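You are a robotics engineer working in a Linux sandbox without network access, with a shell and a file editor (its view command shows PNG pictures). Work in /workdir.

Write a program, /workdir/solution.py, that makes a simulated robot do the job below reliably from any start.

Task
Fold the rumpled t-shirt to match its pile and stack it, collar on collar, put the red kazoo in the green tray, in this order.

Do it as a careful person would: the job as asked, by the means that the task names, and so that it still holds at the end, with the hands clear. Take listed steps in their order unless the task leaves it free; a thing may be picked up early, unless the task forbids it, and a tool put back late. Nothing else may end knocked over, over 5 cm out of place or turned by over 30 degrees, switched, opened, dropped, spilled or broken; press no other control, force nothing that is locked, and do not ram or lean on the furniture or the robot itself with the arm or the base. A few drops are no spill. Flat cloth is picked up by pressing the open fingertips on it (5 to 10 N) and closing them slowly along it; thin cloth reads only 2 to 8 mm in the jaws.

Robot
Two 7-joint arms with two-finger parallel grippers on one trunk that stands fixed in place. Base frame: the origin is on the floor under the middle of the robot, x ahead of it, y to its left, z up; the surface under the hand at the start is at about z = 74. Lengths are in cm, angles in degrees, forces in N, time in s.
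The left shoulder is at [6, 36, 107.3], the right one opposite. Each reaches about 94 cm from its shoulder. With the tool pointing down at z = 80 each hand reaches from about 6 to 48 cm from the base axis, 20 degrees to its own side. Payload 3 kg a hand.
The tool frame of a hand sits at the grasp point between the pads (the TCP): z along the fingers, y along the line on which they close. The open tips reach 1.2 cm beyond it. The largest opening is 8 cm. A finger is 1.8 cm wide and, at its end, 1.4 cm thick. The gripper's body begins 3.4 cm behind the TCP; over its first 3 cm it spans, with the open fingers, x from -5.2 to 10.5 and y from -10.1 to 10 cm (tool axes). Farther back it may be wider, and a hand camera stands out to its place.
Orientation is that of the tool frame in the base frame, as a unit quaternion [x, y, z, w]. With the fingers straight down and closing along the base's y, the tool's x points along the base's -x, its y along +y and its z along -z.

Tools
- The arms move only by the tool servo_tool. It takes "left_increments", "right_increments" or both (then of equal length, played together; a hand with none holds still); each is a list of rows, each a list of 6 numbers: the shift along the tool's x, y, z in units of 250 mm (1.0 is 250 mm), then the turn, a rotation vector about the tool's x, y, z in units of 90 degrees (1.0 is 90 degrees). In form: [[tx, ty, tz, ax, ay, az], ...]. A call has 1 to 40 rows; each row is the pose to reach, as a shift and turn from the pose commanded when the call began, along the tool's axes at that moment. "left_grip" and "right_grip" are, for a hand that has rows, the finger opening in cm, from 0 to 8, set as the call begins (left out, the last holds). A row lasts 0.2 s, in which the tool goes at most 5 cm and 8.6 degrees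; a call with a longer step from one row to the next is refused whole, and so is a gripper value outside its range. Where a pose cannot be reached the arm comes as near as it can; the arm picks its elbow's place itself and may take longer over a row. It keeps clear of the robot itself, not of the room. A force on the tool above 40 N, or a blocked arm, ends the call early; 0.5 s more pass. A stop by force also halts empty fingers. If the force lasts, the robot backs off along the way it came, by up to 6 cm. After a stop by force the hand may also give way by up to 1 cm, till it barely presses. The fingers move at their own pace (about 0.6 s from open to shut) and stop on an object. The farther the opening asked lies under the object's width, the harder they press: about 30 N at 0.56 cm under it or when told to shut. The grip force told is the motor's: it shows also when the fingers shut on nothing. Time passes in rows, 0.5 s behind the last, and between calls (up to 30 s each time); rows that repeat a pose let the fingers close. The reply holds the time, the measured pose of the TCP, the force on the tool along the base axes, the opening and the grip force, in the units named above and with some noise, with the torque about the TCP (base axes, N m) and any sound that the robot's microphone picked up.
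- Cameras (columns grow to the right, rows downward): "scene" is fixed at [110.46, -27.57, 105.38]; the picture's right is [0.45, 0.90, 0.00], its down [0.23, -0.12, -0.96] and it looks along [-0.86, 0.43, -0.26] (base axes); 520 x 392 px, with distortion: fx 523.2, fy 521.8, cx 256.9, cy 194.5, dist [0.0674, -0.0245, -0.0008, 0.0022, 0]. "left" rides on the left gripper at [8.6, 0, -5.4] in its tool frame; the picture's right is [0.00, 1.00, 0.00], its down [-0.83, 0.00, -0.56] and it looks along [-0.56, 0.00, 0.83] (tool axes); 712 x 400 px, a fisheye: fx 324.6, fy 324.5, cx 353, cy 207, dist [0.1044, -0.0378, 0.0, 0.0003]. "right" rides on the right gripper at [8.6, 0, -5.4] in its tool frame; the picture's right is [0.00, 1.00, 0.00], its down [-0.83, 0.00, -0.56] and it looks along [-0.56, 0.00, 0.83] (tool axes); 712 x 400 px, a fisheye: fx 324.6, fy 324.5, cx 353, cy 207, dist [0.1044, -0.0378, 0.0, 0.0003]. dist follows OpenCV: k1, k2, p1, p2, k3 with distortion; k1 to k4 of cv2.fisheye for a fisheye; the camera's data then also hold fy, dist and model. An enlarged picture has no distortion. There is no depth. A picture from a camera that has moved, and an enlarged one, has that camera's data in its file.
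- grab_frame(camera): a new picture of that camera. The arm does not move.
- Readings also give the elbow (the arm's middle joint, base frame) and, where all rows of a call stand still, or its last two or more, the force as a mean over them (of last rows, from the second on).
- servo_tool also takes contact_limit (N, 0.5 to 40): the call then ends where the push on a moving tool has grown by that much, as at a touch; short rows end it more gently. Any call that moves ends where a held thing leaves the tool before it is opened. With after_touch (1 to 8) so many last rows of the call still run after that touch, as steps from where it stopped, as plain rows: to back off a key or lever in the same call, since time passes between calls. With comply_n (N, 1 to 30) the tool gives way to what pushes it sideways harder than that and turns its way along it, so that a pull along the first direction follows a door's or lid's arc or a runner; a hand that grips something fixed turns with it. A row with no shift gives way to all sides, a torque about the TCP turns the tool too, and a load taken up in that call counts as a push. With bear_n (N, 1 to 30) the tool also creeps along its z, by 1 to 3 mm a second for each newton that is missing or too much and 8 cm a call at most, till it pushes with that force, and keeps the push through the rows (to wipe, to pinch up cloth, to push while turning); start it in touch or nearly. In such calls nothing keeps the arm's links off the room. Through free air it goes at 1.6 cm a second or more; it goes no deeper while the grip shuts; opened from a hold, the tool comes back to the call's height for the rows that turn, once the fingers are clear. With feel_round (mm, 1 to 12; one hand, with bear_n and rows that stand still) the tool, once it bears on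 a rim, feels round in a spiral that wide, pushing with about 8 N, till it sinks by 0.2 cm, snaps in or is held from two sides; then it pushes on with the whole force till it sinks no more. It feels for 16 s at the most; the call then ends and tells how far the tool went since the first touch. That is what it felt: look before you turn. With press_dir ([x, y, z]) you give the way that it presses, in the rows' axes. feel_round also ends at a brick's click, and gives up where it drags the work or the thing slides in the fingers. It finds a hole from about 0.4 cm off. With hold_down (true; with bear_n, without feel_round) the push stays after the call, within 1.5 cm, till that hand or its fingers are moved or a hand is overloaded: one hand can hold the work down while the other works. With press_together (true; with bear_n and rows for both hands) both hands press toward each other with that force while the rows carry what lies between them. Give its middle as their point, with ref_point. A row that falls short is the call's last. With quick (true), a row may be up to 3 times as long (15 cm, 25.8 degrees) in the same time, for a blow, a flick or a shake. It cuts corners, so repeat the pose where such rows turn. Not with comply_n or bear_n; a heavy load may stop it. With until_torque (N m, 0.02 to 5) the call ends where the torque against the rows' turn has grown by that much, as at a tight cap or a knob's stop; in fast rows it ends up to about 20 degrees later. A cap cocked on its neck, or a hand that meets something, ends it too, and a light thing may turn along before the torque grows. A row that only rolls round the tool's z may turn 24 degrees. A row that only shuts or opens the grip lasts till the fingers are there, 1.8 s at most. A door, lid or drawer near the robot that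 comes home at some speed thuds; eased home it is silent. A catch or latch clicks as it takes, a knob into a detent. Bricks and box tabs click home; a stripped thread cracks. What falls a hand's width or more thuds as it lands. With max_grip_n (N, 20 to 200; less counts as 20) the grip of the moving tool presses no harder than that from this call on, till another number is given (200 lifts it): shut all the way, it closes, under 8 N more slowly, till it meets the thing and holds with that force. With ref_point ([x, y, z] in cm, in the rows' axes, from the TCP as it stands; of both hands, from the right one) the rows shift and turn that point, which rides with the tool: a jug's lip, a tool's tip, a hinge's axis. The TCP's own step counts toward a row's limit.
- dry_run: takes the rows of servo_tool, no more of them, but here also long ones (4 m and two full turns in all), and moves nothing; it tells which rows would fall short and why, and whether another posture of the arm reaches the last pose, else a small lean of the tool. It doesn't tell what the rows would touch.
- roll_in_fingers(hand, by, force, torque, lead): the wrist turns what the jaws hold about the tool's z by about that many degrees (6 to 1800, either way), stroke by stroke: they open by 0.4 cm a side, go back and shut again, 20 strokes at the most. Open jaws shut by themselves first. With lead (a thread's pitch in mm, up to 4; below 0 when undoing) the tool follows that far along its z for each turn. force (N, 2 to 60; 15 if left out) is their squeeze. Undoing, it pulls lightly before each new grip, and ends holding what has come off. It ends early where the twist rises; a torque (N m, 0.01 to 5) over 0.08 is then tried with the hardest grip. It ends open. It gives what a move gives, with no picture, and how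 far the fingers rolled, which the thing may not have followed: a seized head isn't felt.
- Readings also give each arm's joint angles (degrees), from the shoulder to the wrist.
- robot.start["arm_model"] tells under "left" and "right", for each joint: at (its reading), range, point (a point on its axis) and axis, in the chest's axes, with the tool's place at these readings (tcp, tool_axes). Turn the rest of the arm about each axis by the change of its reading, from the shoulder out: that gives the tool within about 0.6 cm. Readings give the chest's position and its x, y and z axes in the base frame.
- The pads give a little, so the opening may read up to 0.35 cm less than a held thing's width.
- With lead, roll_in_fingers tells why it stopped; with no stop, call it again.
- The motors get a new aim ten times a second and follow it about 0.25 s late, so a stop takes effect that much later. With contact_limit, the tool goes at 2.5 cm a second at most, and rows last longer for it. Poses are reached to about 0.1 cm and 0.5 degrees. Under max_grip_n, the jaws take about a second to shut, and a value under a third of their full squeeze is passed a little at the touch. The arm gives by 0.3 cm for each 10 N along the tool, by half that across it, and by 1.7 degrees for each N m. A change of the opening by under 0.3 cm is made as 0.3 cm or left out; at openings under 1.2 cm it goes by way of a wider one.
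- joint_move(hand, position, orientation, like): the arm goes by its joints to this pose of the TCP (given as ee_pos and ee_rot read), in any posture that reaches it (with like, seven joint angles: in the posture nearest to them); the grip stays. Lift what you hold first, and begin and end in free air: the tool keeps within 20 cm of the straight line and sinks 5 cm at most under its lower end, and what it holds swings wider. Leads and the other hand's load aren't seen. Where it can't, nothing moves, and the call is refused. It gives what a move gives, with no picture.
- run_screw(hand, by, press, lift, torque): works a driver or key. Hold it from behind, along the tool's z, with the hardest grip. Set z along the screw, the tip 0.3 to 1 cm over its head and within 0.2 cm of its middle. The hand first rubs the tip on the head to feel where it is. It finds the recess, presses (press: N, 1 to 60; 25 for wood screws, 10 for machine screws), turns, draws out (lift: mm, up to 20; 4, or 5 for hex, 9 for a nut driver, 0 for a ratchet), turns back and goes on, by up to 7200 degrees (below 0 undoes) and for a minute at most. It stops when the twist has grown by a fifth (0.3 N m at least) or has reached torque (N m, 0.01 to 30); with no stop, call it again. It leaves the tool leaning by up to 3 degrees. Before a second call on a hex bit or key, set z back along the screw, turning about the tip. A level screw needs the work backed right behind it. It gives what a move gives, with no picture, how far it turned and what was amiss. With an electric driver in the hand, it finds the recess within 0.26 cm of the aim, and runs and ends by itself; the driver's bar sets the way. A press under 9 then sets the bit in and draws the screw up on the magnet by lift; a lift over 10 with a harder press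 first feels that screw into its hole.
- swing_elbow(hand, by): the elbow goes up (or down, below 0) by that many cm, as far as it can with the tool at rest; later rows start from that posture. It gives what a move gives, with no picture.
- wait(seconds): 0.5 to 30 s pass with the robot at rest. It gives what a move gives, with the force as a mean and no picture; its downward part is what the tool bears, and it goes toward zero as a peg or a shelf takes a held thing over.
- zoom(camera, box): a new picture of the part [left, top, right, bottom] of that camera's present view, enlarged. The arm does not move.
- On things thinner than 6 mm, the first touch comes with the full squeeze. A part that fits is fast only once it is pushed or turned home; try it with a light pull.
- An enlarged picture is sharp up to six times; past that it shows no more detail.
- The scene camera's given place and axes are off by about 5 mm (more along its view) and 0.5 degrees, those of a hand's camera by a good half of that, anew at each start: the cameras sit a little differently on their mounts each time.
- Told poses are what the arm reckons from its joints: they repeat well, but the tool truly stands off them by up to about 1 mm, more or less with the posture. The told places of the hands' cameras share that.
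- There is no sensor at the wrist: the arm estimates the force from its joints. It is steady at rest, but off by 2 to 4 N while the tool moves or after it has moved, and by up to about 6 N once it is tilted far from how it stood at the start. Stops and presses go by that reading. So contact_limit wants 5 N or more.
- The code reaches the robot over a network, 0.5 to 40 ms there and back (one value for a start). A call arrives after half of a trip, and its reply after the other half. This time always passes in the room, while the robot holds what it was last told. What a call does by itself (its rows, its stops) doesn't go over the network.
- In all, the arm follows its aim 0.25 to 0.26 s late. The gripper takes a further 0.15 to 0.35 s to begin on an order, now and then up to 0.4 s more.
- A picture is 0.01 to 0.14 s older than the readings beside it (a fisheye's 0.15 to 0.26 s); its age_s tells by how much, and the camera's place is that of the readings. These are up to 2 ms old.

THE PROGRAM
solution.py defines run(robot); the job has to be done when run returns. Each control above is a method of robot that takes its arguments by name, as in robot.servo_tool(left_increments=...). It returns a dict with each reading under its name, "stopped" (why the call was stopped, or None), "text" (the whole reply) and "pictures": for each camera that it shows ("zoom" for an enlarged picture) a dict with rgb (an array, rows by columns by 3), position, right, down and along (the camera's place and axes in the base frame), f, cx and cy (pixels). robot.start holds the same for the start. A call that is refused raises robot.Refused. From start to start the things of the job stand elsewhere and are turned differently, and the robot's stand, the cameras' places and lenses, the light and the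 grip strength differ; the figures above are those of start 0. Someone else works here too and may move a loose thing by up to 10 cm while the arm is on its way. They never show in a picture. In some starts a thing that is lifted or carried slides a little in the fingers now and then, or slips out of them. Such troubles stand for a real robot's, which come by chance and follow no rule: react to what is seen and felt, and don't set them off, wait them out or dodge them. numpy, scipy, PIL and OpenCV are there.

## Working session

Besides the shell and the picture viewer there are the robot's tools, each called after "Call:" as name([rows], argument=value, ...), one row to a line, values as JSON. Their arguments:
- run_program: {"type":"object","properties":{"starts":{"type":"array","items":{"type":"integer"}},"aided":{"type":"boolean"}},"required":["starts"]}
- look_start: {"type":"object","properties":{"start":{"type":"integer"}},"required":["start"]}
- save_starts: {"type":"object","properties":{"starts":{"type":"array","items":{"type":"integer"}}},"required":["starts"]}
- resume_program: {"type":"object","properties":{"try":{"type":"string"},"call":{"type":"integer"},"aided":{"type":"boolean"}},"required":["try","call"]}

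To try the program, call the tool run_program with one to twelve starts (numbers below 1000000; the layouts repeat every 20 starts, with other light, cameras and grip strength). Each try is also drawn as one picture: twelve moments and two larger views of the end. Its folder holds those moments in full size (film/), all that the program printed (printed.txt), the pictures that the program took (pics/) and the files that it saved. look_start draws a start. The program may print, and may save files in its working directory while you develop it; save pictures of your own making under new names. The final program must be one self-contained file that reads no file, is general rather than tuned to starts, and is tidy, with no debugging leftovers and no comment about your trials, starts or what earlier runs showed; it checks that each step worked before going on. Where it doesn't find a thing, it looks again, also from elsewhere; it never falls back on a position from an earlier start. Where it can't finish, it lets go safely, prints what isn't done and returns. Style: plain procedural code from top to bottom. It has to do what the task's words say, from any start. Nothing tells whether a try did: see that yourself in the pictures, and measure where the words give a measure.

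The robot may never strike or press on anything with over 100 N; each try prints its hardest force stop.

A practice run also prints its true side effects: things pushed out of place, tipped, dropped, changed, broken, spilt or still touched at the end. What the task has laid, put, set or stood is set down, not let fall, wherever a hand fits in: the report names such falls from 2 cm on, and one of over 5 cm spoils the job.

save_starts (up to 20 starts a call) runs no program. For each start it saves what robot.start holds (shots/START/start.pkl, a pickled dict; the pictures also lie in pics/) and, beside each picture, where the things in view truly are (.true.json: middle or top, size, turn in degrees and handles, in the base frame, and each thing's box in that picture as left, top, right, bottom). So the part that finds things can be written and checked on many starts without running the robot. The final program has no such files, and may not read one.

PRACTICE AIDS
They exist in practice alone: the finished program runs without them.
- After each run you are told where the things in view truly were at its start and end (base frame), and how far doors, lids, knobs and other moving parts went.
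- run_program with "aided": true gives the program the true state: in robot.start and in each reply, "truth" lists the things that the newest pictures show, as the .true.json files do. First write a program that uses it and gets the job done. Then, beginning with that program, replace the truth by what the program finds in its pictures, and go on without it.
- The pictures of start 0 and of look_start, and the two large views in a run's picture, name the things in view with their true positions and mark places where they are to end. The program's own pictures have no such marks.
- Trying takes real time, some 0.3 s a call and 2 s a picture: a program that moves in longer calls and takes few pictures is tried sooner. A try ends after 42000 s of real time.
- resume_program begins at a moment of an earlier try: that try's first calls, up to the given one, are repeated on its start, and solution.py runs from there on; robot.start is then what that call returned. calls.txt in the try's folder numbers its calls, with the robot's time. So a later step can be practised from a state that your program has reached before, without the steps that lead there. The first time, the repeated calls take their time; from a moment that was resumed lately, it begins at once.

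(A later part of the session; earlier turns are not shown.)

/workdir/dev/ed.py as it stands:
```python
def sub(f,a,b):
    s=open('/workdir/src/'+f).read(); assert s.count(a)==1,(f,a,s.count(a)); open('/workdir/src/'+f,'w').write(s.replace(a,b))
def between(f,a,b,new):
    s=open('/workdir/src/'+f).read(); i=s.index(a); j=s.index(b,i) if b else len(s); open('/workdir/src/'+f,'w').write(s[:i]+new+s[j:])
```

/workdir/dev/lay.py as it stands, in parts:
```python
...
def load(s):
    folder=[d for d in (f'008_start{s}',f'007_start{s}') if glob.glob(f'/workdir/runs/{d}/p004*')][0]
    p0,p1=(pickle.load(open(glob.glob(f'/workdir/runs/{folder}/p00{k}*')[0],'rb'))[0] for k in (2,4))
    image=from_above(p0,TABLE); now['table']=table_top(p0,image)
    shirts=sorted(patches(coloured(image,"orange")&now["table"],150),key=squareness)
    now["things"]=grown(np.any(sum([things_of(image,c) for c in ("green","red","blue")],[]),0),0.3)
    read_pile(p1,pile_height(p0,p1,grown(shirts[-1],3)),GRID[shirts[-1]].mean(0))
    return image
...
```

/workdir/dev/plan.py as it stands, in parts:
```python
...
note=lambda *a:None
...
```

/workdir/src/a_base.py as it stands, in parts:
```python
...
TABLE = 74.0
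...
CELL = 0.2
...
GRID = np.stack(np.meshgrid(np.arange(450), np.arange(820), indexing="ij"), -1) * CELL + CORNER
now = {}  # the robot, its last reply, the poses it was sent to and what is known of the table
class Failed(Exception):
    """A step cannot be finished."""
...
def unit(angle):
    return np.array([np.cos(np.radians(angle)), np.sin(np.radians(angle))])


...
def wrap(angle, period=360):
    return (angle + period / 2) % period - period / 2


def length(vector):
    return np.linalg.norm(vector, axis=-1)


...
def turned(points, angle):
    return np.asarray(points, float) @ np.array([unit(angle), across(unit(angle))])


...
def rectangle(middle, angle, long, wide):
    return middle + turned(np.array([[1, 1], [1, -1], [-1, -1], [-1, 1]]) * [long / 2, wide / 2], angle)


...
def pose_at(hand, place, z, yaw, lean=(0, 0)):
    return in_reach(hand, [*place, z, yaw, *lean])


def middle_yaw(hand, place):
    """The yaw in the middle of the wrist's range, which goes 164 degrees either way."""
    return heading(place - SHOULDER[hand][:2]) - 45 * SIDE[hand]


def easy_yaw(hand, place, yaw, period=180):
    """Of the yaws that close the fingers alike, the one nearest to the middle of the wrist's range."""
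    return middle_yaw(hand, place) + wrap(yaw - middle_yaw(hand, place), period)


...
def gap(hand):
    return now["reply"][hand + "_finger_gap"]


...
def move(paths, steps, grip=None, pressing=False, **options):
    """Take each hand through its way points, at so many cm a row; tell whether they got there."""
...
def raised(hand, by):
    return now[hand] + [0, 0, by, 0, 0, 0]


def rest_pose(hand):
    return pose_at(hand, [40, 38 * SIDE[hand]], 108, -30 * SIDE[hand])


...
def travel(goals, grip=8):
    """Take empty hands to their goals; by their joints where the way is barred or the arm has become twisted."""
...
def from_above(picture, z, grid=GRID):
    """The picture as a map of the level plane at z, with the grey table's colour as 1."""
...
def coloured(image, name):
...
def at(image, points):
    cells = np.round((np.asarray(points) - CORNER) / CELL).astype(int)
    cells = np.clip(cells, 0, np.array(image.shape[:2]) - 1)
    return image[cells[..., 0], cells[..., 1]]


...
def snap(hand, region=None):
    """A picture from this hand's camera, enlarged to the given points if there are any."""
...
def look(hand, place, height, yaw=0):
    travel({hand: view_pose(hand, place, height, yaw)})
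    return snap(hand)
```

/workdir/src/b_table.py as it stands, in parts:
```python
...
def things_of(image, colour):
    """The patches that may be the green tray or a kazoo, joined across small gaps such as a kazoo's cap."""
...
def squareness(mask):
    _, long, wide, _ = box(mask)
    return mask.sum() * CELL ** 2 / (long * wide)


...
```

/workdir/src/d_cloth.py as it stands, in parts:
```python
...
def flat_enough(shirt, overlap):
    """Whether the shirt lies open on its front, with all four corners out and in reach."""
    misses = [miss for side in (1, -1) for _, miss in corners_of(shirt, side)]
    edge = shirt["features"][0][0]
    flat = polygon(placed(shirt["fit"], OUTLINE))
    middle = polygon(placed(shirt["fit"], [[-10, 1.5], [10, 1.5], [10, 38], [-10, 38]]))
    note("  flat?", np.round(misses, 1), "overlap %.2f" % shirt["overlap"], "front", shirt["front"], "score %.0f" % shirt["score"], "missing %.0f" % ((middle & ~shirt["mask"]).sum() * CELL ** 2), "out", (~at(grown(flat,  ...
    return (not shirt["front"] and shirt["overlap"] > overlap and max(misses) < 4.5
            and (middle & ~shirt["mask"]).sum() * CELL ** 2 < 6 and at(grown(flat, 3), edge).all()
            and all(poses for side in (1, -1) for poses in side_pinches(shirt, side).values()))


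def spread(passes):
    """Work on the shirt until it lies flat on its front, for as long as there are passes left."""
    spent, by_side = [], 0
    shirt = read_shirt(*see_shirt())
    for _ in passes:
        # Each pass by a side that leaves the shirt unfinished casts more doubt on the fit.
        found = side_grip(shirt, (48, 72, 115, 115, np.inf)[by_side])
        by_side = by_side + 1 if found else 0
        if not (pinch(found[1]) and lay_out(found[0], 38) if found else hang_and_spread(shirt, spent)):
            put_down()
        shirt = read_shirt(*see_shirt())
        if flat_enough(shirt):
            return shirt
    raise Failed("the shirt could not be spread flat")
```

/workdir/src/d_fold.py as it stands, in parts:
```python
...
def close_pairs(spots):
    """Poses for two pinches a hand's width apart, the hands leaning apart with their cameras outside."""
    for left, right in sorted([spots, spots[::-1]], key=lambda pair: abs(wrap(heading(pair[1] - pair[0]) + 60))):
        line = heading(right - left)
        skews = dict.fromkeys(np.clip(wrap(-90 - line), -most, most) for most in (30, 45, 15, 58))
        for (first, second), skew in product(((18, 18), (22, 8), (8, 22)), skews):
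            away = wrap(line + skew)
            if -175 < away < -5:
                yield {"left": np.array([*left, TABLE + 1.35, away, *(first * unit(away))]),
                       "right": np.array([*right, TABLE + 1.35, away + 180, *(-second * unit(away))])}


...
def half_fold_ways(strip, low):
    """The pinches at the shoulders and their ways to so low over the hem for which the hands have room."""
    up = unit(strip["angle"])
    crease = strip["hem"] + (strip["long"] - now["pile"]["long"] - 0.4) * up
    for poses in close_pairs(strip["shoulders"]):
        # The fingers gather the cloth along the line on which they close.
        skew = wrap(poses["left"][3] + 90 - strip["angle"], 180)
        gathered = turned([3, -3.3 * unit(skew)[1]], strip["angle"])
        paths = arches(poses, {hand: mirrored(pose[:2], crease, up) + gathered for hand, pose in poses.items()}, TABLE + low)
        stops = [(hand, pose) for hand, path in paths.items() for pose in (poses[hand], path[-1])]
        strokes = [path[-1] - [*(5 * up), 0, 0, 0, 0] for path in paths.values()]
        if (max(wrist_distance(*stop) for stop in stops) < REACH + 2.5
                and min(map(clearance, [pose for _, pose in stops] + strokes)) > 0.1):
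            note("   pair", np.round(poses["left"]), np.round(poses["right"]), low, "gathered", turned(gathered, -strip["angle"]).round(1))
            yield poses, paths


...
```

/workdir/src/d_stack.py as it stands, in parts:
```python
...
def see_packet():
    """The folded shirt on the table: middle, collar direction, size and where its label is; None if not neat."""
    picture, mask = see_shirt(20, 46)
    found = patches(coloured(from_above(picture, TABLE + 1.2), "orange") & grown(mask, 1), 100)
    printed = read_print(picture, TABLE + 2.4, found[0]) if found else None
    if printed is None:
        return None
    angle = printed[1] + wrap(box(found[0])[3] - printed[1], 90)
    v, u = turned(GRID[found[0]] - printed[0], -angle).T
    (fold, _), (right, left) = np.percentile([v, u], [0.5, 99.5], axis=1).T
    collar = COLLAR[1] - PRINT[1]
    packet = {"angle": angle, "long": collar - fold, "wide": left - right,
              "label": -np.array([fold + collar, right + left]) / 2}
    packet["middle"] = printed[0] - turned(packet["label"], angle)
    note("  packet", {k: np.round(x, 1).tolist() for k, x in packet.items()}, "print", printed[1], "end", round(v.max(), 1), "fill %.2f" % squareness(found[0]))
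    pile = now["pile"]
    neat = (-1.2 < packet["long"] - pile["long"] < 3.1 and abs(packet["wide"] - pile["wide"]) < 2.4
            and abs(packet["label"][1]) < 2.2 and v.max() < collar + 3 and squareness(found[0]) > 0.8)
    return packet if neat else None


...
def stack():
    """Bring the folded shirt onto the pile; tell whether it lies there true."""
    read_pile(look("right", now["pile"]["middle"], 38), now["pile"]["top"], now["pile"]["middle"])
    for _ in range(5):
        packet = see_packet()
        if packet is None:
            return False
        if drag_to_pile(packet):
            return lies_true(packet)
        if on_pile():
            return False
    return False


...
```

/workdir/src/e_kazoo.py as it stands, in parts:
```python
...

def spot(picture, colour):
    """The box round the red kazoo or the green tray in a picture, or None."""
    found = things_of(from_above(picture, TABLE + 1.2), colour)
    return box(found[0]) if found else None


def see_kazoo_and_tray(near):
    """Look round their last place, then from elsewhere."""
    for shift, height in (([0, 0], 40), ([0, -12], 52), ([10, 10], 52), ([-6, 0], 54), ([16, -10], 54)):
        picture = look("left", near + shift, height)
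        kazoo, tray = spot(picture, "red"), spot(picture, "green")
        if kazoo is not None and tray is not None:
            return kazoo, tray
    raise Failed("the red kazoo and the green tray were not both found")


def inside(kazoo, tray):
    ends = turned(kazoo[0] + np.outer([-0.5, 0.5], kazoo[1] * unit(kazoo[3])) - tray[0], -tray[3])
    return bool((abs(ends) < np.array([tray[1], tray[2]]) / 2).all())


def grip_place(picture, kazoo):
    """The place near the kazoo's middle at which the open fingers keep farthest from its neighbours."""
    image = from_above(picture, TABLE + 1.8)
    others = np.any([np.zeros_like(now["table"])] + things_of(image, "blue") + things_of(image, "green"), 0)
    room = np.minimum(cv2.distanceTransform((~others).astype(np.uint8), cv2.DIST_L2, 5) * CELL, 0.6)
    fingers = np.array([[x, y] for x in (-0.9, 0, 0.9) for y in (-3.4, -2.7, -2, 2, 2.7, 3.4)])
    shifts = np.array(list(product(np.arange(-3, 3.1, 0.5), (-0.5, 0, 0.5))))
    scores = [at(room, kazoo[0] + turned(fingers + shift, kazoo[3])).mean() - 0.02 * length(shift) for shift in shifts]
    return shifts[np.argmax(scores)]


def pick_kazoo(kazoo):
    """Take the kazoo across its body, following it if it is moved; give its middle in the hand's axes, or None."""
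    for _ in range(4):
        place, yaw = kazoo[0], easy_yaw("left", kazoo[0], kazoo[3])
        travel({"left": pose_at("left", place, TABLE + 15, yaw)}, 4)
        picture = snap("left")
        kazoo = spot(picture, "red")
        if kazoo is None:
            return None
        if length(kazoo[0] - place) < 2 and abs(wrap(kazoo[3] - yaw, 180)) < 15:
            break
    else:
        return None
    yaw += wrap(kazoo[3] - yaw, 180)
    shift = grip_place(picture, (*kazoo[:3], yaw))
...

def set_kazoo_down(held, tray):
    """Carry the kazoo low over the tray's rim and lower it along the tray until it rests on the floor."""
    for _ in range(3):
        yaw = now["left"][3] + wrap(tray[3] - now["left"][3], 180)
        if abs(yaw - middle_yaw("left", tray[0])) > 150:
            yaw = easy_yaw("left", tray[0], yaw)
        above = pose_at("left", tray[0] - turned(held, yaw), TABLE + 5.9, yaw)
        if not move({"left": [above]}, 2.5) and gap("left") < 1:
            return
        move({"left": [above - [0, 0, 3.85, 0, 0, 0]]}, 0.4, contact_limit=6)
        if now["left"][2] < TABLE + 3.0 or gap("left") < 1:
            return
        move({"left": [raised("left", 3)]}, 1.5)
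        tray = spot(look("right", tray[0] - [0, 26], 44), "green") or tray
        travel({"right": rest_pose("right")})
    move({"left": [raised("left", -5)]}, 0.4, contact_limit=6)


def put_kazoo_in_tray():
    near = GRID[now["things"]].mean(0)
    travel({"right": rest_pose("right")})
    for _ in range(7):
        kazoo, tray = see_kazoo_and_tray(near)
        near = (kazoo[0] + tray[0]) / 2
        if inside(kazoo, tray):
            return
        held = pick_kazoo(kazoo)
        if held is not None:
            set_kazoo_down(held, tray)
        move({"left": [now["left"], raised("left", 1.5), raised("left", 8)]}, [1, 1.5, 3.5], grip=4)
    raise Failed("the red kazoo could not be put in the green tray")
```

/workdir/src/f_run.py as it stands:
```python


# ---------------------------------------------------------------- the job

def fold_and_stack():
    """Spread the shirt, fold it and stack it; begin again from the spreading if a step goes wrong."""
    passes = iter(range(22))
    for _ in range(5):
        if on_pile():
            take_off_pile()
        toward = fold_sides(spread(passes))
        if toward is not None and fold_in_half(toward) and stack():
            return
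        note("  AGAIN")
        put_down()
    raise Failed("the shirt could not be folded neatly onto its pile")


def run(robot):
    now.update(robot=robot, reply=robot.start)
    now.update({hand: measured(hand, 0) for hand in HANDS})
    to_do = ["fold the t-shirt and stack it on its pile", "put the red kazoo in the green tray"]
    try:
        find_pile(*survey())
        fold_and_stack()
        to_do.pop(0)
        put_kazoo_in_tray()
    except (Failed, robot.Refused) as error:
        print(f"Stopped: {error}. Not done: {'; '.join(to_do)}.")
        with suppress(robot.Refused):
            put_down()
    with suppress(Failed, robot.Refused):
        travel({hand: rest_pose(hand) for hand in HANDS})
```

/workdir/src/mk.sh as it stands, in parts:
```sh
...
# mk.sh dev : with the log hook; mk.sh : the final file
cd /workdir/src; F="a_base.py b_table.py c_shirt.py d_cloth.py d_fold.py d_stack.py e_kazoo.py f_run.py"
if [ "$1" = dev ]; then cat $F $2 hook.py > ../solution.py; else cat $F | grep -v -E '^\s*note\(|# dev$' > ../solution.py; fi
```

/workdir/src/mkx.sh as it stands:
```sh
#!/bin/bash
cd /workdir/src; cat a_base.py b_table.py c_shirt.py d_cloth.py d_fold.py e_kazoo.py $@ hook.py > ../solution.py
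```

```bash
cd /workdir; python3 dev/passes.py 017 2>&1 | cut -c1-420; for s in 23 24 25 27 28 30 31 32 34 35 37 39; do echo "== $s"; grep -E "flat\?|first crease|  strip|packet|stacked|AGAIN|pair|shift to" runs/017_start$s/log.txt | grep -v '^\[' | awk '/flat\?/{last=$0; next} {if(last){print last; last=""} print}' | cut -c1-215; done
```

```text
017 23 ^N2(.26) ^H2(.43) >.54 | ^h1(.33) ^s4(.4) >.63 | =S1(.4)h3(.46) >.94 | FOLD
017 24 ^S4(.52) ^H2(.41) >.60 | =h3(.37)S2(.37) >.96F | =h2(.41)S2(.41) >.94 | FOLD AGAIN ^H4(.41) ^N1(.59) >.61 | =S2(.41)h2(.37) >.94 | FOLD
017 25 ^S4(.39) ^H3(.55) >.52 | ^H4(.24) ^N3(.57) >.46 | =S2(.31)s4(.34) >.88 | =S2(.29)h5(.38) >.89 | =S1(.34)h4(.35) >.89 | =S2(.38)h4(.34) >.89 | ^h4(.36) ^N1(.25) >.60 | =s1(.29)H4(.27) >.91F | =s2(.36)H3(.43) >.91 | =S2(.34)h2(.36) >.96 | FOLD
017 27 ^N1(.24) ^H4(.53) >.63 | =H1(.39)s3(.32) >.93 | FOLD AGAIN ^S1(.23) ^s2(.4) >.70 | =h3(.38)S0(.27) >.94F | =H3(.13)s1(.23) >.91 | FOLD AGAIN =h1(.26)s9(.51)
017 28 ^s3(.41) ^S2(.32) >.67 | =S1(.29)h2(.41) >.94 | FOLD
017 30 ^N3(.28) ^H1(.36) >.54 | =h1(.34)S2(.39) >.92F | =h1(.42)S2(.31) >.93 | FOLD AGAIN ^H3(.49) ^h2(.31) >.59F | ^h2(.43) ^s2(.41) >.71 | =S2(.35)h3(.41) >.91 | =s3(.41)H4(.42) >.87 | =s3(.42)H2(.41)
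017 31 ^N1(.65) ^H2(.4) >.58 | =h1(.31)S2(.34) >.96F | =h1(.34)S2(.34) >.96 | FOLD
017 32 ^N1(.35) ^h4(.53) >.42 | ^H1(.21) ^N5(.53) >.36 | ^s10(.38) ^N1(.42) >.61 | ^H11(.42) ^N3(.66) >.61 | =S1(.38)h9(.35) >.86 | =S2(.38)h7(.38) >.84 | ^h6(.45) ^N2(.59) >.54 | ^H8(.38) ^N5(.63) >.55 | =S2(.38)h7(.28) >.89 | =S2(.38)h5(.38)
017 34 ^N2(.39) ^H3(.46) >.58 | =h1(.32)S1(.28) >.95F | =h1(.36)S0(.36) >.96 | FOLD AGAIN ^S6(.25) ^h2(.41) >.53F | =h3(.36)S1(.32) >.94 | =H2(.24)s1(.39) >.95 | FOLD AGAIN
017 35 ^N1(.0) >.22 | ^s3(.26) ^h2(.41) >.68 | =S1(.41)h2(.38) >.95 | FOLD AGAIN ^S6(.41) >.27 | ^h0(.41) ^N5(.64) >.37 | ^h2(.38) ^N4(.46) >.49 | =s2(.38)H2(.38) >.95F | =s2(.35)H2(.38)
017 37 ^N1(.44) ^H1(.39) >.51 | =h2(.36)S2(.34) >.95F | =h2(.34)S2(.34) >.95 | FOLD
017 39 ^s3(.53) ^h2(.23) >.71F | =h1(.41)S3(.39) >.91 | FOLD AGAIN =h2(.35)S1(.3) >.94 | FOLD
== 23
  flat? [0.5 0.1 2.4 3.9] overlap 0.94 front False score 147 missing 0 out 0
  first crease excess [ 0.5 -0.5] moved [-1.1 -0.2]
  strip [ 43.3 -20.2] 72.2 42.1 [[-8.1, -8.3, -8.4, -8.4, -8.4, -8.3, -8.3, -8.6, -8.8, -8.9, -9.1, -9.2], [7.9, 7.9, 8.3, 8.5, 8.7, 8.8, 8.7, 8.7, 8.7, 8.8, 8.9, 8.9]]
  shift to [ 38.8 -13.6] 26.0 {'left': array([37.63793885, -7.45049103]), 'right': array([2.        , 6.26644843])}
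  strip [ 38.7 -14.7] 26.9 42.1 [[-7.9, -8.2, -8.3, -8.2, -8.2, -8.1, -8.1, -8.4, -8.5, -8.7, -8.9, -9.1], [7.9, 7.9, 7.9, 8.2, 8.3, 8.5, 8.5, 8.5, 8.5, 8.7, 8.8, 8.7]]
   pair [ 70.   9.  75. -88.   1. -22.] [78. -3. 75. 92. -0.  8.] 3.4 gathered [3.  1.4]
  packet {'angle': -153.4, 'long': 23.0, 'wide': 17.5, 'label': [-0.3, 1.0], 'middle': [44.3, -11.8]} print -153 end 11.7 fill 0.93
  stacked [0.2 0.2] 0 misses [[0.2, 0.2], [0.1, 0.2], [0.4, 0.1], [0.4, 0.1]] out 0.0 disc [[0.35 0.35 0.29]] pile {'middle': array([ 55.73506927, -36.83643341]), 'angle': np.float64(2.726320743560791), 'long': 22.1
== 24
  flat? [0.5 0.3 1.9 0.8] overlap 0.94 front False score 144 missing 0 out 0
  first crease excess [-0.6 -1.6] moved [-0.5  0.6]
  strip [66.2 15.1] -98.2 42.8 [[-7.0, -7.3, -7.7, -7.9, -8.1, -8.0, -8.2, -8.4, -8.6, -9.1, -9.5, -9.6], [6.6, 7.2, 7.7, 7.9, 8.2, 8.4, 8.6, 8.8, 8.9, 8.9, 9.1, 9.2]]
   pair [ 53. -23.  75. -41.  14. -12.] [ 68. -26.  75. 139. -14.  12.] 3.4 gathered [3.  1.8]
  packet {'angle': 93.8, 'long': 22.6, 'wide': 20.9, 'label': [-0.5, -0.4], 'middle': [67.2, 12.2]} print 87 end 8.7 fill 0.82
  packet {'angle': 93.5, 'long': 22.4, 'wide': 19.4, 'label': [-0.6, -1.4], 'middle': [67.6, 11.2]} print 88 end 9.2 fill 0.86
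  stacked [ 0.9 -0.2] -4 misses [[0.8, 1.1], [0.6, 1.0], [0.0, 0.7], [1.4, 0.6]] out 2.6 disc [[0.35 0.36 0.36]] pile {'middle': array([ 49.29127502, -48.91716003]), 'angle': np.float64(33.310646057128906), 'long': 
  AGAIN
  flat? [1.3 1.2 0.6 1.2] overlap 0.94 front False score 147 missing 0 out 0
  first crease excess [ 0.3 -0.6] moved [-0.3 -0.2]
  strip [ 51.8 -31.9] 89.2 42.8 [[-8.5, -8.5, -8.2, -7.8, -8.3, -8.3, -8.1, -8.6, -8.8, -9.1, -9.5, -9.3], [7.9, 8.1, 8.4, 8.4, 8.5, 8.5, 8.5, 8.8, 8.8, 8.9, 9.1, 9.1]]
   pair [ 45.   9.  75. -20.   8.  -3.] [ 60.   8.  75. 160. -21.   7.] 3.4 gathered [3.  1.1]
  packet {'angle': -91.2, 'long': 22.0, 'wide': 18.3, 'label': [-0.8, -0.6], 'middle': [52.3, -24.3]} print -90 end 11.2 fill 0.92
  packet {'angle': 154.0, 'long': 21.9, 'wide': 18.4, 'label': [-0.9, -0.9], 'middle': [58.7, 2.0]} print 156 end 11.5 fill 0.90
  stacked [ 1.7 -0.9] 0 misses [[0.7, 0.9], [0.7, 0.9], [1.7, 0.9], [1.6, 0.9]] out 0.0 disc [[0.35 0.37 0.37]] pile {'middle': array([ 49.1748085, -48.9028244]), 'angle': np.float64(32.96939468383789), 'long': 22.2
== 25
  flat? [0.8 0.5 0.9 1.7] overlap 0.96 front False score 154 missing 0 out 0
  first crease excess [ 0.1 -1.4] moved [-0.9 -0.1]
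  strip [ 51.  -33.8] 87.2 42.4 [[-8.3, -8.6, -8.6, -8.6, -8.5, -8.6, -8.4, -8.7, -9.0, -9.3, -9.6, -9.5], [7.9, 8.1, 8.5, 8.8, 9.0, 8.9, 9.0, 9.0, 9.0, 9.1, 9.1, 9.2]]
  shift to [ 40.2 -22. ] 42.0 {'left': array([37.91301725, -7.4514607 ]), 'right': array([2.        , 6.26601747])}
  strip [ 40.  -22.4] 41.9 42.1 [[-8.1, -8.4, -8.5, -8.6, -8.7, -8.6, -8.7, -8.7, -8.7, -8.9, -9.1, -9.2], [8.4, 8.2, 8.3, 8.5, 8.6, 8.7, 8.7, 8.9, 8.9, 8.9, 9.0, 9.0]]
   pair [ 65.   9.  75. -77.   4. -18.] [ 74.  -1.  75. 103.  -4.  18.] 3.4 gathered [3.  1.6]
  packet {'angle': -140.5, 'long': 23.2, 'wide': 17.9, 'label': [-0.2, -0.3], 'middle': [44.7, -18.4]} print -140 end 11.2 fill 0.92
  stacked [ 2.  -1.2] -5 misses [[2.3, 2.4], [0.5, 2.3], [0.7, 0.1], [2.5, 0.2]] out 0.0 disc [[0.38 0.35 0.35]] pile {'middle': array([ 48.6656189, -52.5710144]), 'angle': np.float64(31.42958641052246), 'long': 22.
== 27
  flat? [1.  3.1 3.1 0.2] overlap 0.93 front False score 139 missing 0 out 0
  first crease excess [-1.4 -1.4] moved [-1. -0.]
  strip [47.8  8. ] -69.6 42.0 [[-8.0, -8.7, -9.2, -9.5, -9.7, -9.6, -9.6, -9.5, -9.5, -9.5, -9.7, -9.5], [8.1, 8.6, 9.2, 9.5, 9.9, 9.7, 9.6, 9.2, 9.3, 9.6, 9.8, 9.5]]
  shift to [71.   3.2] -146.0 {'left': array([3.        , 6.26660994]), 'right': array([37.53576596, -7.45012763])}
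  strip [69.7  3.9] -142.5 41.8 [[-9.3, -9.4, -9.7, -9.7, -9.7, -9.5, -9.3, -9.2, -9.2, -9.7, -9.9, -10.1], [9.0, 9.0, 9.2, 9.6, 10.0, 10.2, 10.1, 9.6, 9.5, 9.5, 9.6, 9.3]]
   pair [ 34. -13.  75. -83.   2. -18.] [ 43. -26.  75.  97.  -2.  18.] 3.4 gathered [3.  1.7]
  packet {'angle': 30.0, 'long': 25.1, 'wide': 21.4, 'label': [0.7, 2.3], 'middle': [67.8, 1.4]} print 30 end 10.0 fill 0.84
  AGAIN
  flat? [1.5 1.5 3.2 2.9] overlap 0.91 front False score 128 missing 2 out 0
  first crease excess [-1.2 -1.6] moved [-0.5 -0.2]
  strip [54.2  8.8] -81.1 41.9 [[-8.7, -8.7, -8.6, -8.4, -8.7, -9.0, -9.2, -9.2, -9.1, -9.1, -9.2, -9.1], [7.6, 8.7, 8.9, 9.4, 9.5, 9.3, 8.6, 8.5, 9.0, 9.1, 9.2, 9.2]]
  shift to [71.   3.2] -146.0 {'left': array([2.        , 6.26687115]), 'right': array([37.37156664, -7.4495399 ])}
  strip [67.9  3.9] -139.6 40.9 [[-11.7, -11.4, -11.0, -10.5, -9.9, -9.7, -9.2, -8.5, -8.2, -9.1, -9.9, -10.4], [11.0, 10.8, 10.8, 10.6, 10.1, 9.8, 9.8, 9.7, 9.7, 9.5, 9.1, 8.5]]
  AGAIN
== 28
  flat? [0.6 1.3 0.5 1.4] overlap 0.94 front False score 143 missing 0 out 0
  first crease excess [ 1.4 -0.9] moved [-0.3 -0.7]
  strip [ 51.6 -31.9] 90.5 42.7 [[-8.6, -8.4, -8.4, -8.7, -8.7, -8.3, -8.6, -8.8, -8.8, -9.0, -9.3, -9.3], [8.0, 8.2, 8.6, 8.7, 8.9, 8.9, 8.9, 9.0, 9.0, 9.0, 8.9, 8.9]]
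  shift to [ 36.  -10.8] 26.0 {'left': array([38.24555673, -7.45261626]), 'right': array([4.        , 6.26550388])}
  strip [ 35.9 -10.6] 26.8 42.2 [[-7.7, -7.8, -8.3, -8.7, -8.7, -8.8, -8.9, -9.0, -9.1, -9.3, -9.4, -9.5], [7.8, 7.7, 8.1, 8.4, 8.8, 9.0, 9.1, 9.3, 9.4, 9.4, 9.3, 9.1]]
   pair [ 68.  14.  75. -90.   0. -18.] [75.  1. 75. 90. -0. 18.] 3.4 gathered [3.  1.5]
  packet {'angle': -150.3, 'long': 23.2, 'wide': 18.3, 'label': [-0.2, 0.1], 'middle': [42.3, -7.1]} print -152 end 11.0 fill 0.92
  stacked [ 1.2 -0.2] -3 misses [[1.5, 0.9], [0.5, 0.8], [0.1, 0.4], [0.9, 0.4]] out 0.0 disc [[0.36 0.3  0.27]] pile {'middle': array([ 47.09703827, -45.01874542]), 'angle': np.float64(-23.025474548339844), 'long':
== 30
  flat? [0.9 0.1 1.9 1. ] overlap 0.93 front False score 141 missing 0 out 0
  first crease excess [ 0.6 -0.1] moved [-0.7  0.1]
  strip [56.4 11.7] -88.7 41.6 [[-8.5, -8.5, -8.2, -8.3, -8.5, -8.2, -8.2, -8.5, -9.2, -9.5, -9.5, -9.0], [7.8, 7.9, 8.2, 8.4, 8.7, 9.0, 9.2, 9.1, 9.1, 9.0, 8.9, 8.7]]
   pair [ 50. -27.  75. -63.   8. -16.] [ 64. -28.  75. 117.  -8.  16.] 3.4 gathered [3. 3.]
  AGAIN
== 31
  flat? [1.8 0.8 0.9 1.5] overlap 0.96 front False score 156 missing 0 out 0
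  first crease excess [ 2.4 -0.2] moved [-0.1  0.4]
  strip [59.4 12.8] -99.3 43.1 [[-8.6, -8.7, -8.8, -8.9, -9.0, -8.9, -8.9, -8.9, -9.0, -9.3, -9.5, -9.6], [8.3, 8.4, 8.7, 9.0, 9.2, 9.2, 9.2, 9.2, 9.2, 9.2, 9.2, 9.3]]
   pair [ 45. -25.  75. -43.  13. -12.] [ 60. -29.  75. 137. -13.  12.] 3.4 gathered [3.  1.8]
  packet {'angle': 82.6, 'long': 23.3, 'wide': 18.3, 'label': [-0.2, -0.7], 'middle': [57.9, 5.1]} print 84 end 12.0 fill 0.86
  stacked [0.4 0. ] 7 misses [[1.1, 1.4], [1.3, 1.6], [0.9, 1.4], [1.5, 1.5]] out 0.0 disc [[0.32 0.33 0.32]] pile {'middle': array([ 45.66811752, -48.03225708]), 'angle': np.float64(36.71419906616211), 'long': 22.0
== 32
== 34
  flat? [0.2 0.4 1.7 0.8] overlap 0.96 front False score 155 missing 0 out 0
  first crease excess [ 2.3 -0.1] moved [-0.2  0.1]
  strip [63.3 21.9] -106.5 43.2 [[-8.1, -8.3, -8.5, -8.8, -8.9, -8.9, -8.8, -8.8, -9.0, -9.3, -9.4, -9.3], [8.4, 8.3, 8.3, 8.5, 8.7, 8.8, 9.0, 9.1, 9.0, 9.2, 9.3, 9.3]]
   pair [ 45. -14.  75. -77.   4. -18.] [ 59. -19.  75. 103.  -4.  18.] 3.4 gathered [3.  2.9]
  packet {'angle': 81.9, 'long': 23.1, 'wide': 21.3, 'label': [-0.3, 0.3], 'middle': [64.7, 19.8]} print 85 end 7.5 fill 0.86
  AGAIN
  flat? [0.4 2.3 0.9 0.6] overlap 0.95 front False score 151 missing 0 out 0
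  first crease excess [ 1.8 -0.1] moved [-0.5  0.4]
  strip [44.2 20.2] -79.3 43.0 [[-7.8, -8.1, -8.2, -8.4, -8.5, -8.5, -8.5, -8.4, -8.6, -9.1, -9.1, -9.0], [7.3, 7.9, 8.4, 8.5, 8.6, 8.7, 8.8, 8.8, 8.8, 8.9, 8.9, 8.7]]
  shift to [71.   8.8] -154.0 {'left': array([2.        , 6.26507618]), 'right': array([38.52649769, -7.4535786 ])}
  strip [69.2  9.5] -150.0 42.7 [[-9.3, -9.1, -9.0, -8.9, -8.7, -8.6, -8.5, -8.4, -8.5, -8.7, -8.7, -9.4], [8.8, 8.8, 8.8, 9.0, 9.0, 9.0, 8.9, 8.9, 8.9, 8.8, 8.6, 8.3]]
   pair [ 31.  -4.  75. -90.   0. -18.] [ 37. -16.  75.  90.  -0.  18.] 3.4 gathered [3.  1.6]
  packet {'angle': 29.1, 'long': 22.0, 'wide': 17.9, 'label': [-0.8, -0.3], 'middle': [62.0, 5.2]} print 31 end 12.3 fill 0.88
  stacked [-0.1 -0. ] 9 misses [[2.6, 1.5], [0.3, 1.8], [1.4, 1.6], [1.5, 1.9]] out 0.0 disc [[0.36 0.32 0.31]] pile {'middle': array([ 46.20199966, -38.21399307]), 'angle': np.float64(8.13010025024414), 'long': 22.
  AGAIN
== 35
  flat? [0.6 0.8 0.3 1.1] overlap 0.95 front False score 151 missing 0 out 0
  first crease excess [ 0.5 -0.6] moved [-0.6 -0.8]
  strip [ 45.4 -28.1] 80.7 42.8 [[-7.7, -7.9, -8.6, -8.9, -8.8, -8.6, -8.8, -9.0, -9.1, -9.2, -9.5, -9.5], [7.6, 8.2, 8.4, 8.6, 8.7, 8.9, 8.9, 8.9, 9.1, 9.3, 9.5, 9.4]]
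   pair [ 45.  13.  75. -44.   6.  -6.] [ 59.  10.  75. 136. -16.  15.] 3.4 gathered [3.  1.9]
  packet {'angle': -100.1, 'long': 23.3, 'wide': 18.7, 'label': [-0.1, 0.2], 'middle': [46.3, -21.1]} print -99 end 12.1 fill 0.85
  packet {'angle': 143.9, 'long': 22.9, 'wide': 19.2, 'label': [-0.3, -0.1], 'middle': [63.7, -4.8]} print 142 end 11.8 fill 0.85
  stacked [ 0.6 -0.4] 1 misses [[0.2, 0.3], [0.4, 0.3], [0.1, 0.5], [0.1, 0.5]] out 2.7 disc [[0.37 0.37 0.34]] pile {'middle': array([ 44.12971497, -50.942379  ]), 'angle': np.float64(8.471151351928711), 'long': 22
  AGAIN
== 37
  flat? [0.2 0.7 0.5 3.2] overlap 0.95 front False score 151 missing 0 out 0
  first crease excess [ 1.4 -0.5] moved [0.  0.5]
  strip [62.5  8.2] -98.6 42.7 [[-8.5, -8.8, -9.0, -9.2, -9.3, -9.5, -9.5, -9.5, -9.5, -9.8, -9.9, -9.8], [8.5, 8.6, 9.1, 9.4, 9.5, 9.5, 9.5, 9.6, 9.6, 9.7, 9.8, 9.8]]
   pair [ 49. -30.  75. -39.  14. -11.] [ 64. -32.  75. 141. -14.  11.] 3.4 gathered [3.  1.7]
  packet {'angle': 77.1, 'long': 23.7, 'wide': 19.8, 'label': [0.1, -0.5], 'middle': [61.8, 2.7]} print 77 end 11.4 fill 0.90
  stacked [ 0.3 -0.1] 3 misses [[0.3, 0.5], [0.6, 0.5], [0.0, 0.6], [0.9, 0.6]] out 0.9 disc [[0.36 0.32 0.32]] pile {'middle': array([ 46.08886337, -53.95389557]), 'angle': np.float64(19.290042877197266), 'long': 2
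== 39
  flat? [2.2 2.1 2.2 1.5] overlap 0.91 front False score 127 missing 1 out 0
  first crease excess [-0.4 -3.1] moved [-1.   0.4]
  AGAIN
  flat? [3.4 1.6 0.4 0.6] overlap 0.94 front False score 146 missing 0 out 0
  first crease excess [-1.1 -1.5] moved [-0.8  0.1]
  strip [53.1 10.2] -79.3 42.8 [[-8.2, -8.4, -8.4, -8.6, -8.6, -8.6, -8.6, -8.7, -8.8, -9.0, -9.0, -8.9], [8.1, 8.3, 8.5, 8.6, 8.7, 8.7, 8.7, 8.7, 8.8, 8.9, 9.0, 9.0]]
  shift to [73.8  1.8] -146.0 {'left': array([2.        , 6.26546778]), 'right': array([38.26913078, -7.4526975 ])}
  strip [73.8  2.6] -143.8 42.3 [[-8.3, -8.5, -8.5, -8.7, -8.7, -8.7, -8.6, -8.6, -8.9, -9.2, -9.3, -9.1], [8.6, 8.5, 8.5, 8.5, 8.5, 8.6, 8.7, 8.8, 9.0, 9.2, 9.2, 9.1]]
   pair [ 38. -15.  75. -83.   2. -18.] [ 46. -26.  75.  97.  -2.  18.] 3.4 gathered [3.  1.6]
  packet {'angle': 34.6, 'long': 22.0, 'wide': 18.5, 'label': [-0.8, 0.6], 'middle': [68.3, -1.7]} print 34 end 10.5 fill 0.88
  stacked [ 1.7 -0.9] -3 misses [[1.4, 1.4], [0.5, 1.4], [1.0, 0.3], [1.9, 0.4]] out 0.0 disc [[0.37 0.36 0.34]] pile {'middle': array([ 52.7449646 , -48.69667435]), 'angle': np.float64(19.746858596801758), 'long': 
```

```bash
cd /workdir; cat > /tmp/e2.py <<'E'
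exec(open('/workdir/dev/ed.py').read())
sub('d_cloth.py','        if flat_enough(shirt):','        if flat_enough(shirt, (0.932, 0.932, 0.932, 0.92, 0.9)[by_side]):')
sub('d_cloth.py','''    """Whether the shirt lies open on its front, with all four corners out and in reach."""''','''    """Whether the shirt lies on its front and fills so much of its flat outline, with all four corners in reach."""''')
sub('d_fold.py','(30, 45, 15, 58)','(30, 15, 45)')
sub('d_fold.py','''        gathered = turned([3, -3.3 * unit(skew)[1]], strip["angle"])
''','''        if abs(skew) > 35 and up[1] < 0:  # This way round they would fold the collar back.
            continue
        gathered = turned([3, -2.4 * unit(skew)[1]], strip["angle"])
''')
sub('d_stack.py','''    (fold, _), (right, left) = np.percentile([v, u], [0.5, 99.5], axis=1).T
''','''    fold, (right, left) = np.percentile(v, 0.5), np.percentile(u[v < 4], [0.5, 99.5])
''')
sub('d_stack.py','squareness(found[0]) > 0.8)','squareness(found[0]) > 0.78)')
sub('f_run.py','iter(range(22))','iter(range(36))')
sub('f_run.py','for _ in range(5):','for _ in range(8):')
between('e_kazoo.py','def see_kazoo_and_tray','def set_kazoo_down','''def see_kazoo_and_tray(near):
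    """Look down on their last place, then from elsewhere."""
    for shift, height in (([0, 0], 40), ([0, -12], 52), ([10, 10], 52), ([-6, 0], 54), ([16, -10], 54)):
        picture = look("left", near + shift, height)
        kazoo, tray = spot(picture, "red"), spot(picture, "green")
        if kazoo is not None and tray is not None:
            return kazoo, tray
    raise Failed("the red kazoo and the green tray were not both found")


def off_tray(kazoo, tray, stations):
    """How far outside the tray's outline the kazoo's middle line runs, at so many cm from its middle."""
    points = kazoo[0] + np.outer(stations, unit(kazoo[3]))
    return (abs(turned(points - tray[0], -tray[3])) - np.array(tray[1:3]) / 2).max(1)


def inside(kazoo, tray):
    return bool((off_tray(kazoo, tray, np.array([-0.5, 0, 0.5]) * kazoo[1]) < [-0.3, -1.1, -0.3]).all())


def hover_over(kazoo, height):
    """Hold the open hand along the kazoo, following it if it is moved; give the picture and its box, or None."""
    for _ in range(4):
        place, yaw = kazoo[0], easy_yaw("left", kazoo[0], kazoo[3])
        travel({"left": pose_at("left", place, TABLE + 15, yaw)}, 4)
        picture = snap("left")
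        kazoo = spot(picture, "red", height)
        if kazoo is None:
            return None
        if length(kazoo[0] - place) < 2 and abs(wrap(kazoo[3] - yaw, 180)) < 15:
            return picture, (*kazoo[:3], yaw + wrap(kazoo[3] - yaw, 180))
    return None


def room_round(picture, colours):
    """A map of the distance to the nearest thing of these colours."""
    image = from_above(picture, TABLE + 1.8)
    taken = np.any([~now["table"]] + [patch for colour in colours for patch in things_of(image, colour)], 0)
    return cv2.distanceTransform((~taken).astype(np.uint8), cv2.DIST_L2, 5) * CELL


def grip_place(picture, kazoo, least):
    """The shift from the kazoo's middle at which the open fingers come down freest; None if they have no room."""
    room = np.minimum(room_round(picture, ("red", "green", "blue")), 0.7)
    fingers = np.array(list(product((-0.9, 0, 0.9), (-3.4, -2.7, -2, 2, 2.7, 3.4))))
    shifts = np.array(list(product(np.arange(-4, 4.1, 0.5), np.arange(-1, 1.1, 0.2))))
    free = np.array([at(room, kazoo[0] + turned(fingers + shift, kazoo[3])).min() for shift in shifts])
    best = np.argmax(free - 0.05 * length(shifts))
    note("  grip place", shifts[best], free[best])
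    return shifts[best] if free[best] > least else None


def slide_clear(picture, kazoo):
    """Press the shut fingertips on the kazoo's body and slide it away from its neighbours."""
    room = room_round(picture, ("green", "blue"))
    aside = max((4 * unit(kazoo[3] + turn) for turn in (90, -90)), key=lambda aside: at(room, kazoo[0] + aside))
    place = max((kazoo[0] + along * unit(kazoo[3]) for along in (1.3, -1.3)),
                key=lambda place: at(coloured(from_above(picture, TABLE + 2), "red"), place + rectangle(0, 0, 0.6, 0.6)).sum())
    above = pose_at("left", place, TABLE + 5, kazoo[3] + 90)
    move({"left": [above + [0, 0, 3, 0, 0, 0], above]}, 3, grip=0)
    move({"left": [above - [0, 0, 3.2, 0, 0, 0]]}, 0.2, contact_limit=5)
    move({"left": [now["left"] + [*aside, 0, 0, 0, 0], now["left"] + [*aside, 4, 0, 0, 0]]}, 1)


def pick_kazoo(kazoo, tray, on_rim, least):
    """Take the kazoo across its body, from the table or from the rim; give its middle in the hand's axes, or None."""
    seen = hover_over(kazoo, 3.4 if on_rim else 1.2)
    if seen is None:
        return None
    picture, kazoo = seen
    if on_rim:
        stations = np.arange(-4.25, 4.3, 0.25)
        misses = np.maximum(abs(off_tray(kazoo, tray, stations) + 0.3) - 0.5, 0)
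        shift = np.array([stations[np.argmin(misses + 0.1 * abs(stations))], 0])
    else:
        shift = grip_place(picture, kazoo, least)
    note("  kazoo", kazoo, on_rim, shift)
    if shift is None:
        slide_clear(picture, kazoo)
        return None
    low = pose_at("left", kazoo[0] + turned(shift, kazoo[3]), TABLE + (3.95 if on_rim else 1.65), kazoo[3])
    if move({"left": [low + [0, 0, 4.5, 0, 0, 0]]}, 3):
        move({"left": [low]}, 0.4, contact_limit=8)
    if now["left"][2] > low[2] + 0.7:
        return None
    move({"left": [now["left"]] * 2}, 1, grip=0, max_grip_n=25)
    if gap("left") > GRIPPED and move({"left": [raised("left", 4.3)]}, 1.4) and gap("left") > GRIPPED:
        return np.array([-shift[0], 0])
    return None


''')
sub('e_kazoo.py','''def spot(picture, colour):
    """The box round the red kazoo or the green tray in a picture, or None."""
    found = things_of(from_above(picture, TABLE + 1.2), colour)''','''GRIPPED = 0.8  # The fingers are open wider than this on the kazoo, and less on the tray's wall.


def spot(picture, colour, height=1.2):
    """The box round the red kazoo or the green tray in a picture, or None."""
    found = things_of(from_above(picture, TABLE + height), colour)''')
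between('e_kazoo.py','def set_kazoo_down',None,'''def set_kazoo_down(held, tray):
    """Carry the kazoo low over the tray's rim and lower it along the tray until it rests on the floor."""
    for _ in range(3):
        yaw = now["left"][3] + wrap(tray[3] - now["left"][3], 180)
        if abs(yaw - middle_yaw("left", tray[0])) > 150:
            yaw = easy_yaw("left", tray[0], yaw)
        place = tray[0] - turned(held, yaw)
        if not move({"left": [pose_at("left", place, now["left"][2], yaw)]}, 2.5) and gap("left") < GRIPPED:
            return
        move({"left": [pose_at("left", place, TABLE + 2.05, yaw)]}, 0.4, contact_limit=6)
        if now["left"][2] < TABLE + 3.0 or gap("left") < GRIPPED:
            return
        move({"left": [raised("left", 3)]}, 1.5)
        tray = spot(look("right", tray[0] - [0, 26], 44), "green") or tray
        travel({"right": rest_pose("right")})
    move({"left": [raised("left", -5)]}, 0.4, contact_limit=6)


def put_kazoo_in_tray():
    """Put the kazoo in the tray, taking it up again from wherever it lands if it slips."""
    near, on_rim = GRID[now["things"]].mean(0), False
    travel({"right": rest_pose("right")})
    for attempt in range(10):
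        kazoo, tray = see_kazoo_and_tray(near)
        note("  seen", np.round(kazoo[0], 1), np.round(kazoo[1:], 1), np.round(tray[0], 1), np.round(tray[1:], 1), off_tray(kazoo, tray, np.array([-0.5, 0, 0.5]) * kazoo[1]).round(1))
        near = tray[0]
        if inside(kazoo, tray):
            return
        on_rim = not on_rim and off_tray(kazoo, tray, np.linspace(-0.45, 0.45, 9) * kazoo[1]).min() < 0.2
        held = pick_kazoo(kazoo, tray, on_rim, min(0.1 + 0.1 * attempt, 0.5))
        if held is not None:
            set_kazoo_down(held, tray)
        move({"left": [now["left"], raised("left", 1.5), raised("left", 8)]}, [1, 1.5, 3.5], grip=4)
    raise Failed("the red kazoo could not be put in the green tray")
''')
E
python3 /tmp/e2.py; cat src/mkx.sh; cat dev/plan.py | head -40; python3 - <<'E'
import cv2,pickle,glob,numpy as np
pic,T,H=pickle.load(open(glob.glob('/workdir/runs/017_start24/p171_*')[0],'rb'))
for f in 'a_base b_table'.split(): exec(open(f'/workdir/src/{f}.py').read())
g=np.array([51.2,34.9])+turned(np.stack(np.meshgrid(np.arange(-3,3,0.02),np.arange(-7,7,0.02),indexing='ij'),-1)[...,::-1],111)
a=from_above(pic,75.2,g)
pic,T,H=pickle.load(open(glob.glob('/workdir/runs/017_start24/p181_*')[0],'rb'))
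b=cv2.resize(pic['rgb'][380-30:480-0 if 0 else 400,:],None,fx=1,fy=1)
pic,T,H=pickle.load(open(glob.glob('/workdir/runs/017_start24/p171_*')[0],'rb'))
c=cv2.resize(pic['rgb'][210:320,310:450],(700,550),interpolation=cv2.INTER_CUBIC)
cv2.imwrite('/workdir/dev/t.png',np.vstack([np.clip(a*130,0,255).astype(np.uint8),c])[...,::-1])
E
```

```text
#!/bin/bash
cd /workdir/src; cat a_base.py b_table.py c_shirt.py d_cloth.py d_fold.py e_kazoo.py $@ hook.py > ../solution.py
import pickle,sys,time,numpy as np,cv2
for f in 'a_base b_table c_shirt d_cloth d_fold d_stack'.split(): exec(open(f'/workdir/src/{f}.py').read())
note=lambda *a:None
reachable=lambda p:True
S=pickle.load(open('/workdir/dev/states.pkl','rb')); ims=[]
rng=np.random.default_rng(0)
for s in map(int,sys.argv[1].split(',')) if len(sys.argv)>1 else range(20):
    now.update(S[s]); note_room(); out=f'{s:2d}'
    for sleeve_hand in HANDS:
        for trailing in (1,-1):
            hem_hand = HANDS[sleeve_hand == "left"]
            held = np.array([HEM + [-1.5, 1.5], CUFF - [2.1, 0.2]]); along = unit(heading(held[1] - held[0]))
            axes = np.array([across(along), along * SIDE[sleeve_hand]]).T
            cloth = (np.vstack([OUTLINE, PATTERN[0][0][::3], lattice(5, 35, 19)[:, ::-1]]) - held.mean(0)) @ axes
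            others = (held * [-1, 1] - held.mean(0)) @ axes
            costs=[]; msgs=[]; note=lambda *a:costs.append(a[0].split()[-1]) if "lay" in a[0] else msgs.append(a)
            t=time.time(); plan = plan_lay(cloth, zip((hem_hand, sleeve_hand), others), length(held[1] - held[0]) / 2, trailing,(STRIP - held.mean(0)) @ axes); t=time.time()-t
            W=lambda p:plan['middle']+turned((np.asarray(p,float)-held.mean(0))@axes*[trailing,1],plan['angle'])
            ang=heading(W([0,1])-W([0,0])); ok=0
            for k in range(8):
                d=rng.normal(0,1.3,2); 
                ok+=plan_half_fold(dict(hem=W([0,0])+d,angle=ang,long=42,shoulders=list(W(STRIP[:2])+d)),(3.4,4.1)) is not None
            if ok<3 and len(sys.argv)>2:
                msgs.clear(); plan_half_fold(dict(hem=W([0,0]),angle=ang,long=42,shoulders=list(W(STRIP[:2])))); print(s,sleeve_hand,trailing,W([0,0]).round(),round(ang)); [print(*m) for m in msgs]
            sh=''
            if ok<8:
                st=dict(hem=W([0,0]),angle=ang,long=42); msgs.clear(); choose=lambda o,w:msgs.append(all(o.values())); put_down=lambda:0; shift_strip(st); _,hem,a2,_e=msgs[0]; k2=0
                for k in range(8):
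                    d=rng.normal(0,1.0,2); k2+=plan_half_fold(dict(hem=hem+d,angle=a2,long=42,shoulders=list(hem+d+turned(STRIP[:2,::-1],a2))),(3.4,4.1)) is not None
                sh=f'>{a2:.0f}:{k2}'+('' if msgs[1] else '!')
            far=max(length(W(p*[k,1])-SHOULDER[h][:2]) for k in (1,-1) for h,p in zip((hem_hand,sleeve_hand),held))
            out+=f" | {sleeve_hand[0]}{trailing:+d} c{float(costs[0]):4.0f} a{ang:4.0f} ok{ok}{sh:8s} far{far:3.0f} rm{at(now['room'],W(OUTLINE)).min():4.1f} in{at(now['inside'],W(OUTLINE)).min():4.1f}"
            im=np.zeros(GRID.shape[:2]+(3,),np.uint8); im[now['table']]=110; im[now['board']]=(0,200,200); im[now['things']]=(0,160,0); im[polygon(W(OUTLINE))]=(30,100,220)
            ims.append(cv2.resize(im[::-1,::-1],(205,112),interpolation=cv2.INTER_AREA))
    print(out)
print(t)
while len(ims)%8: ims.append(ims[0]*0)
cv2.imwrite('/workdir/dev/t.png',np.vstack([np.hstack(ims[k:k+8]) for k in range(0,len(ims),8)]))
```

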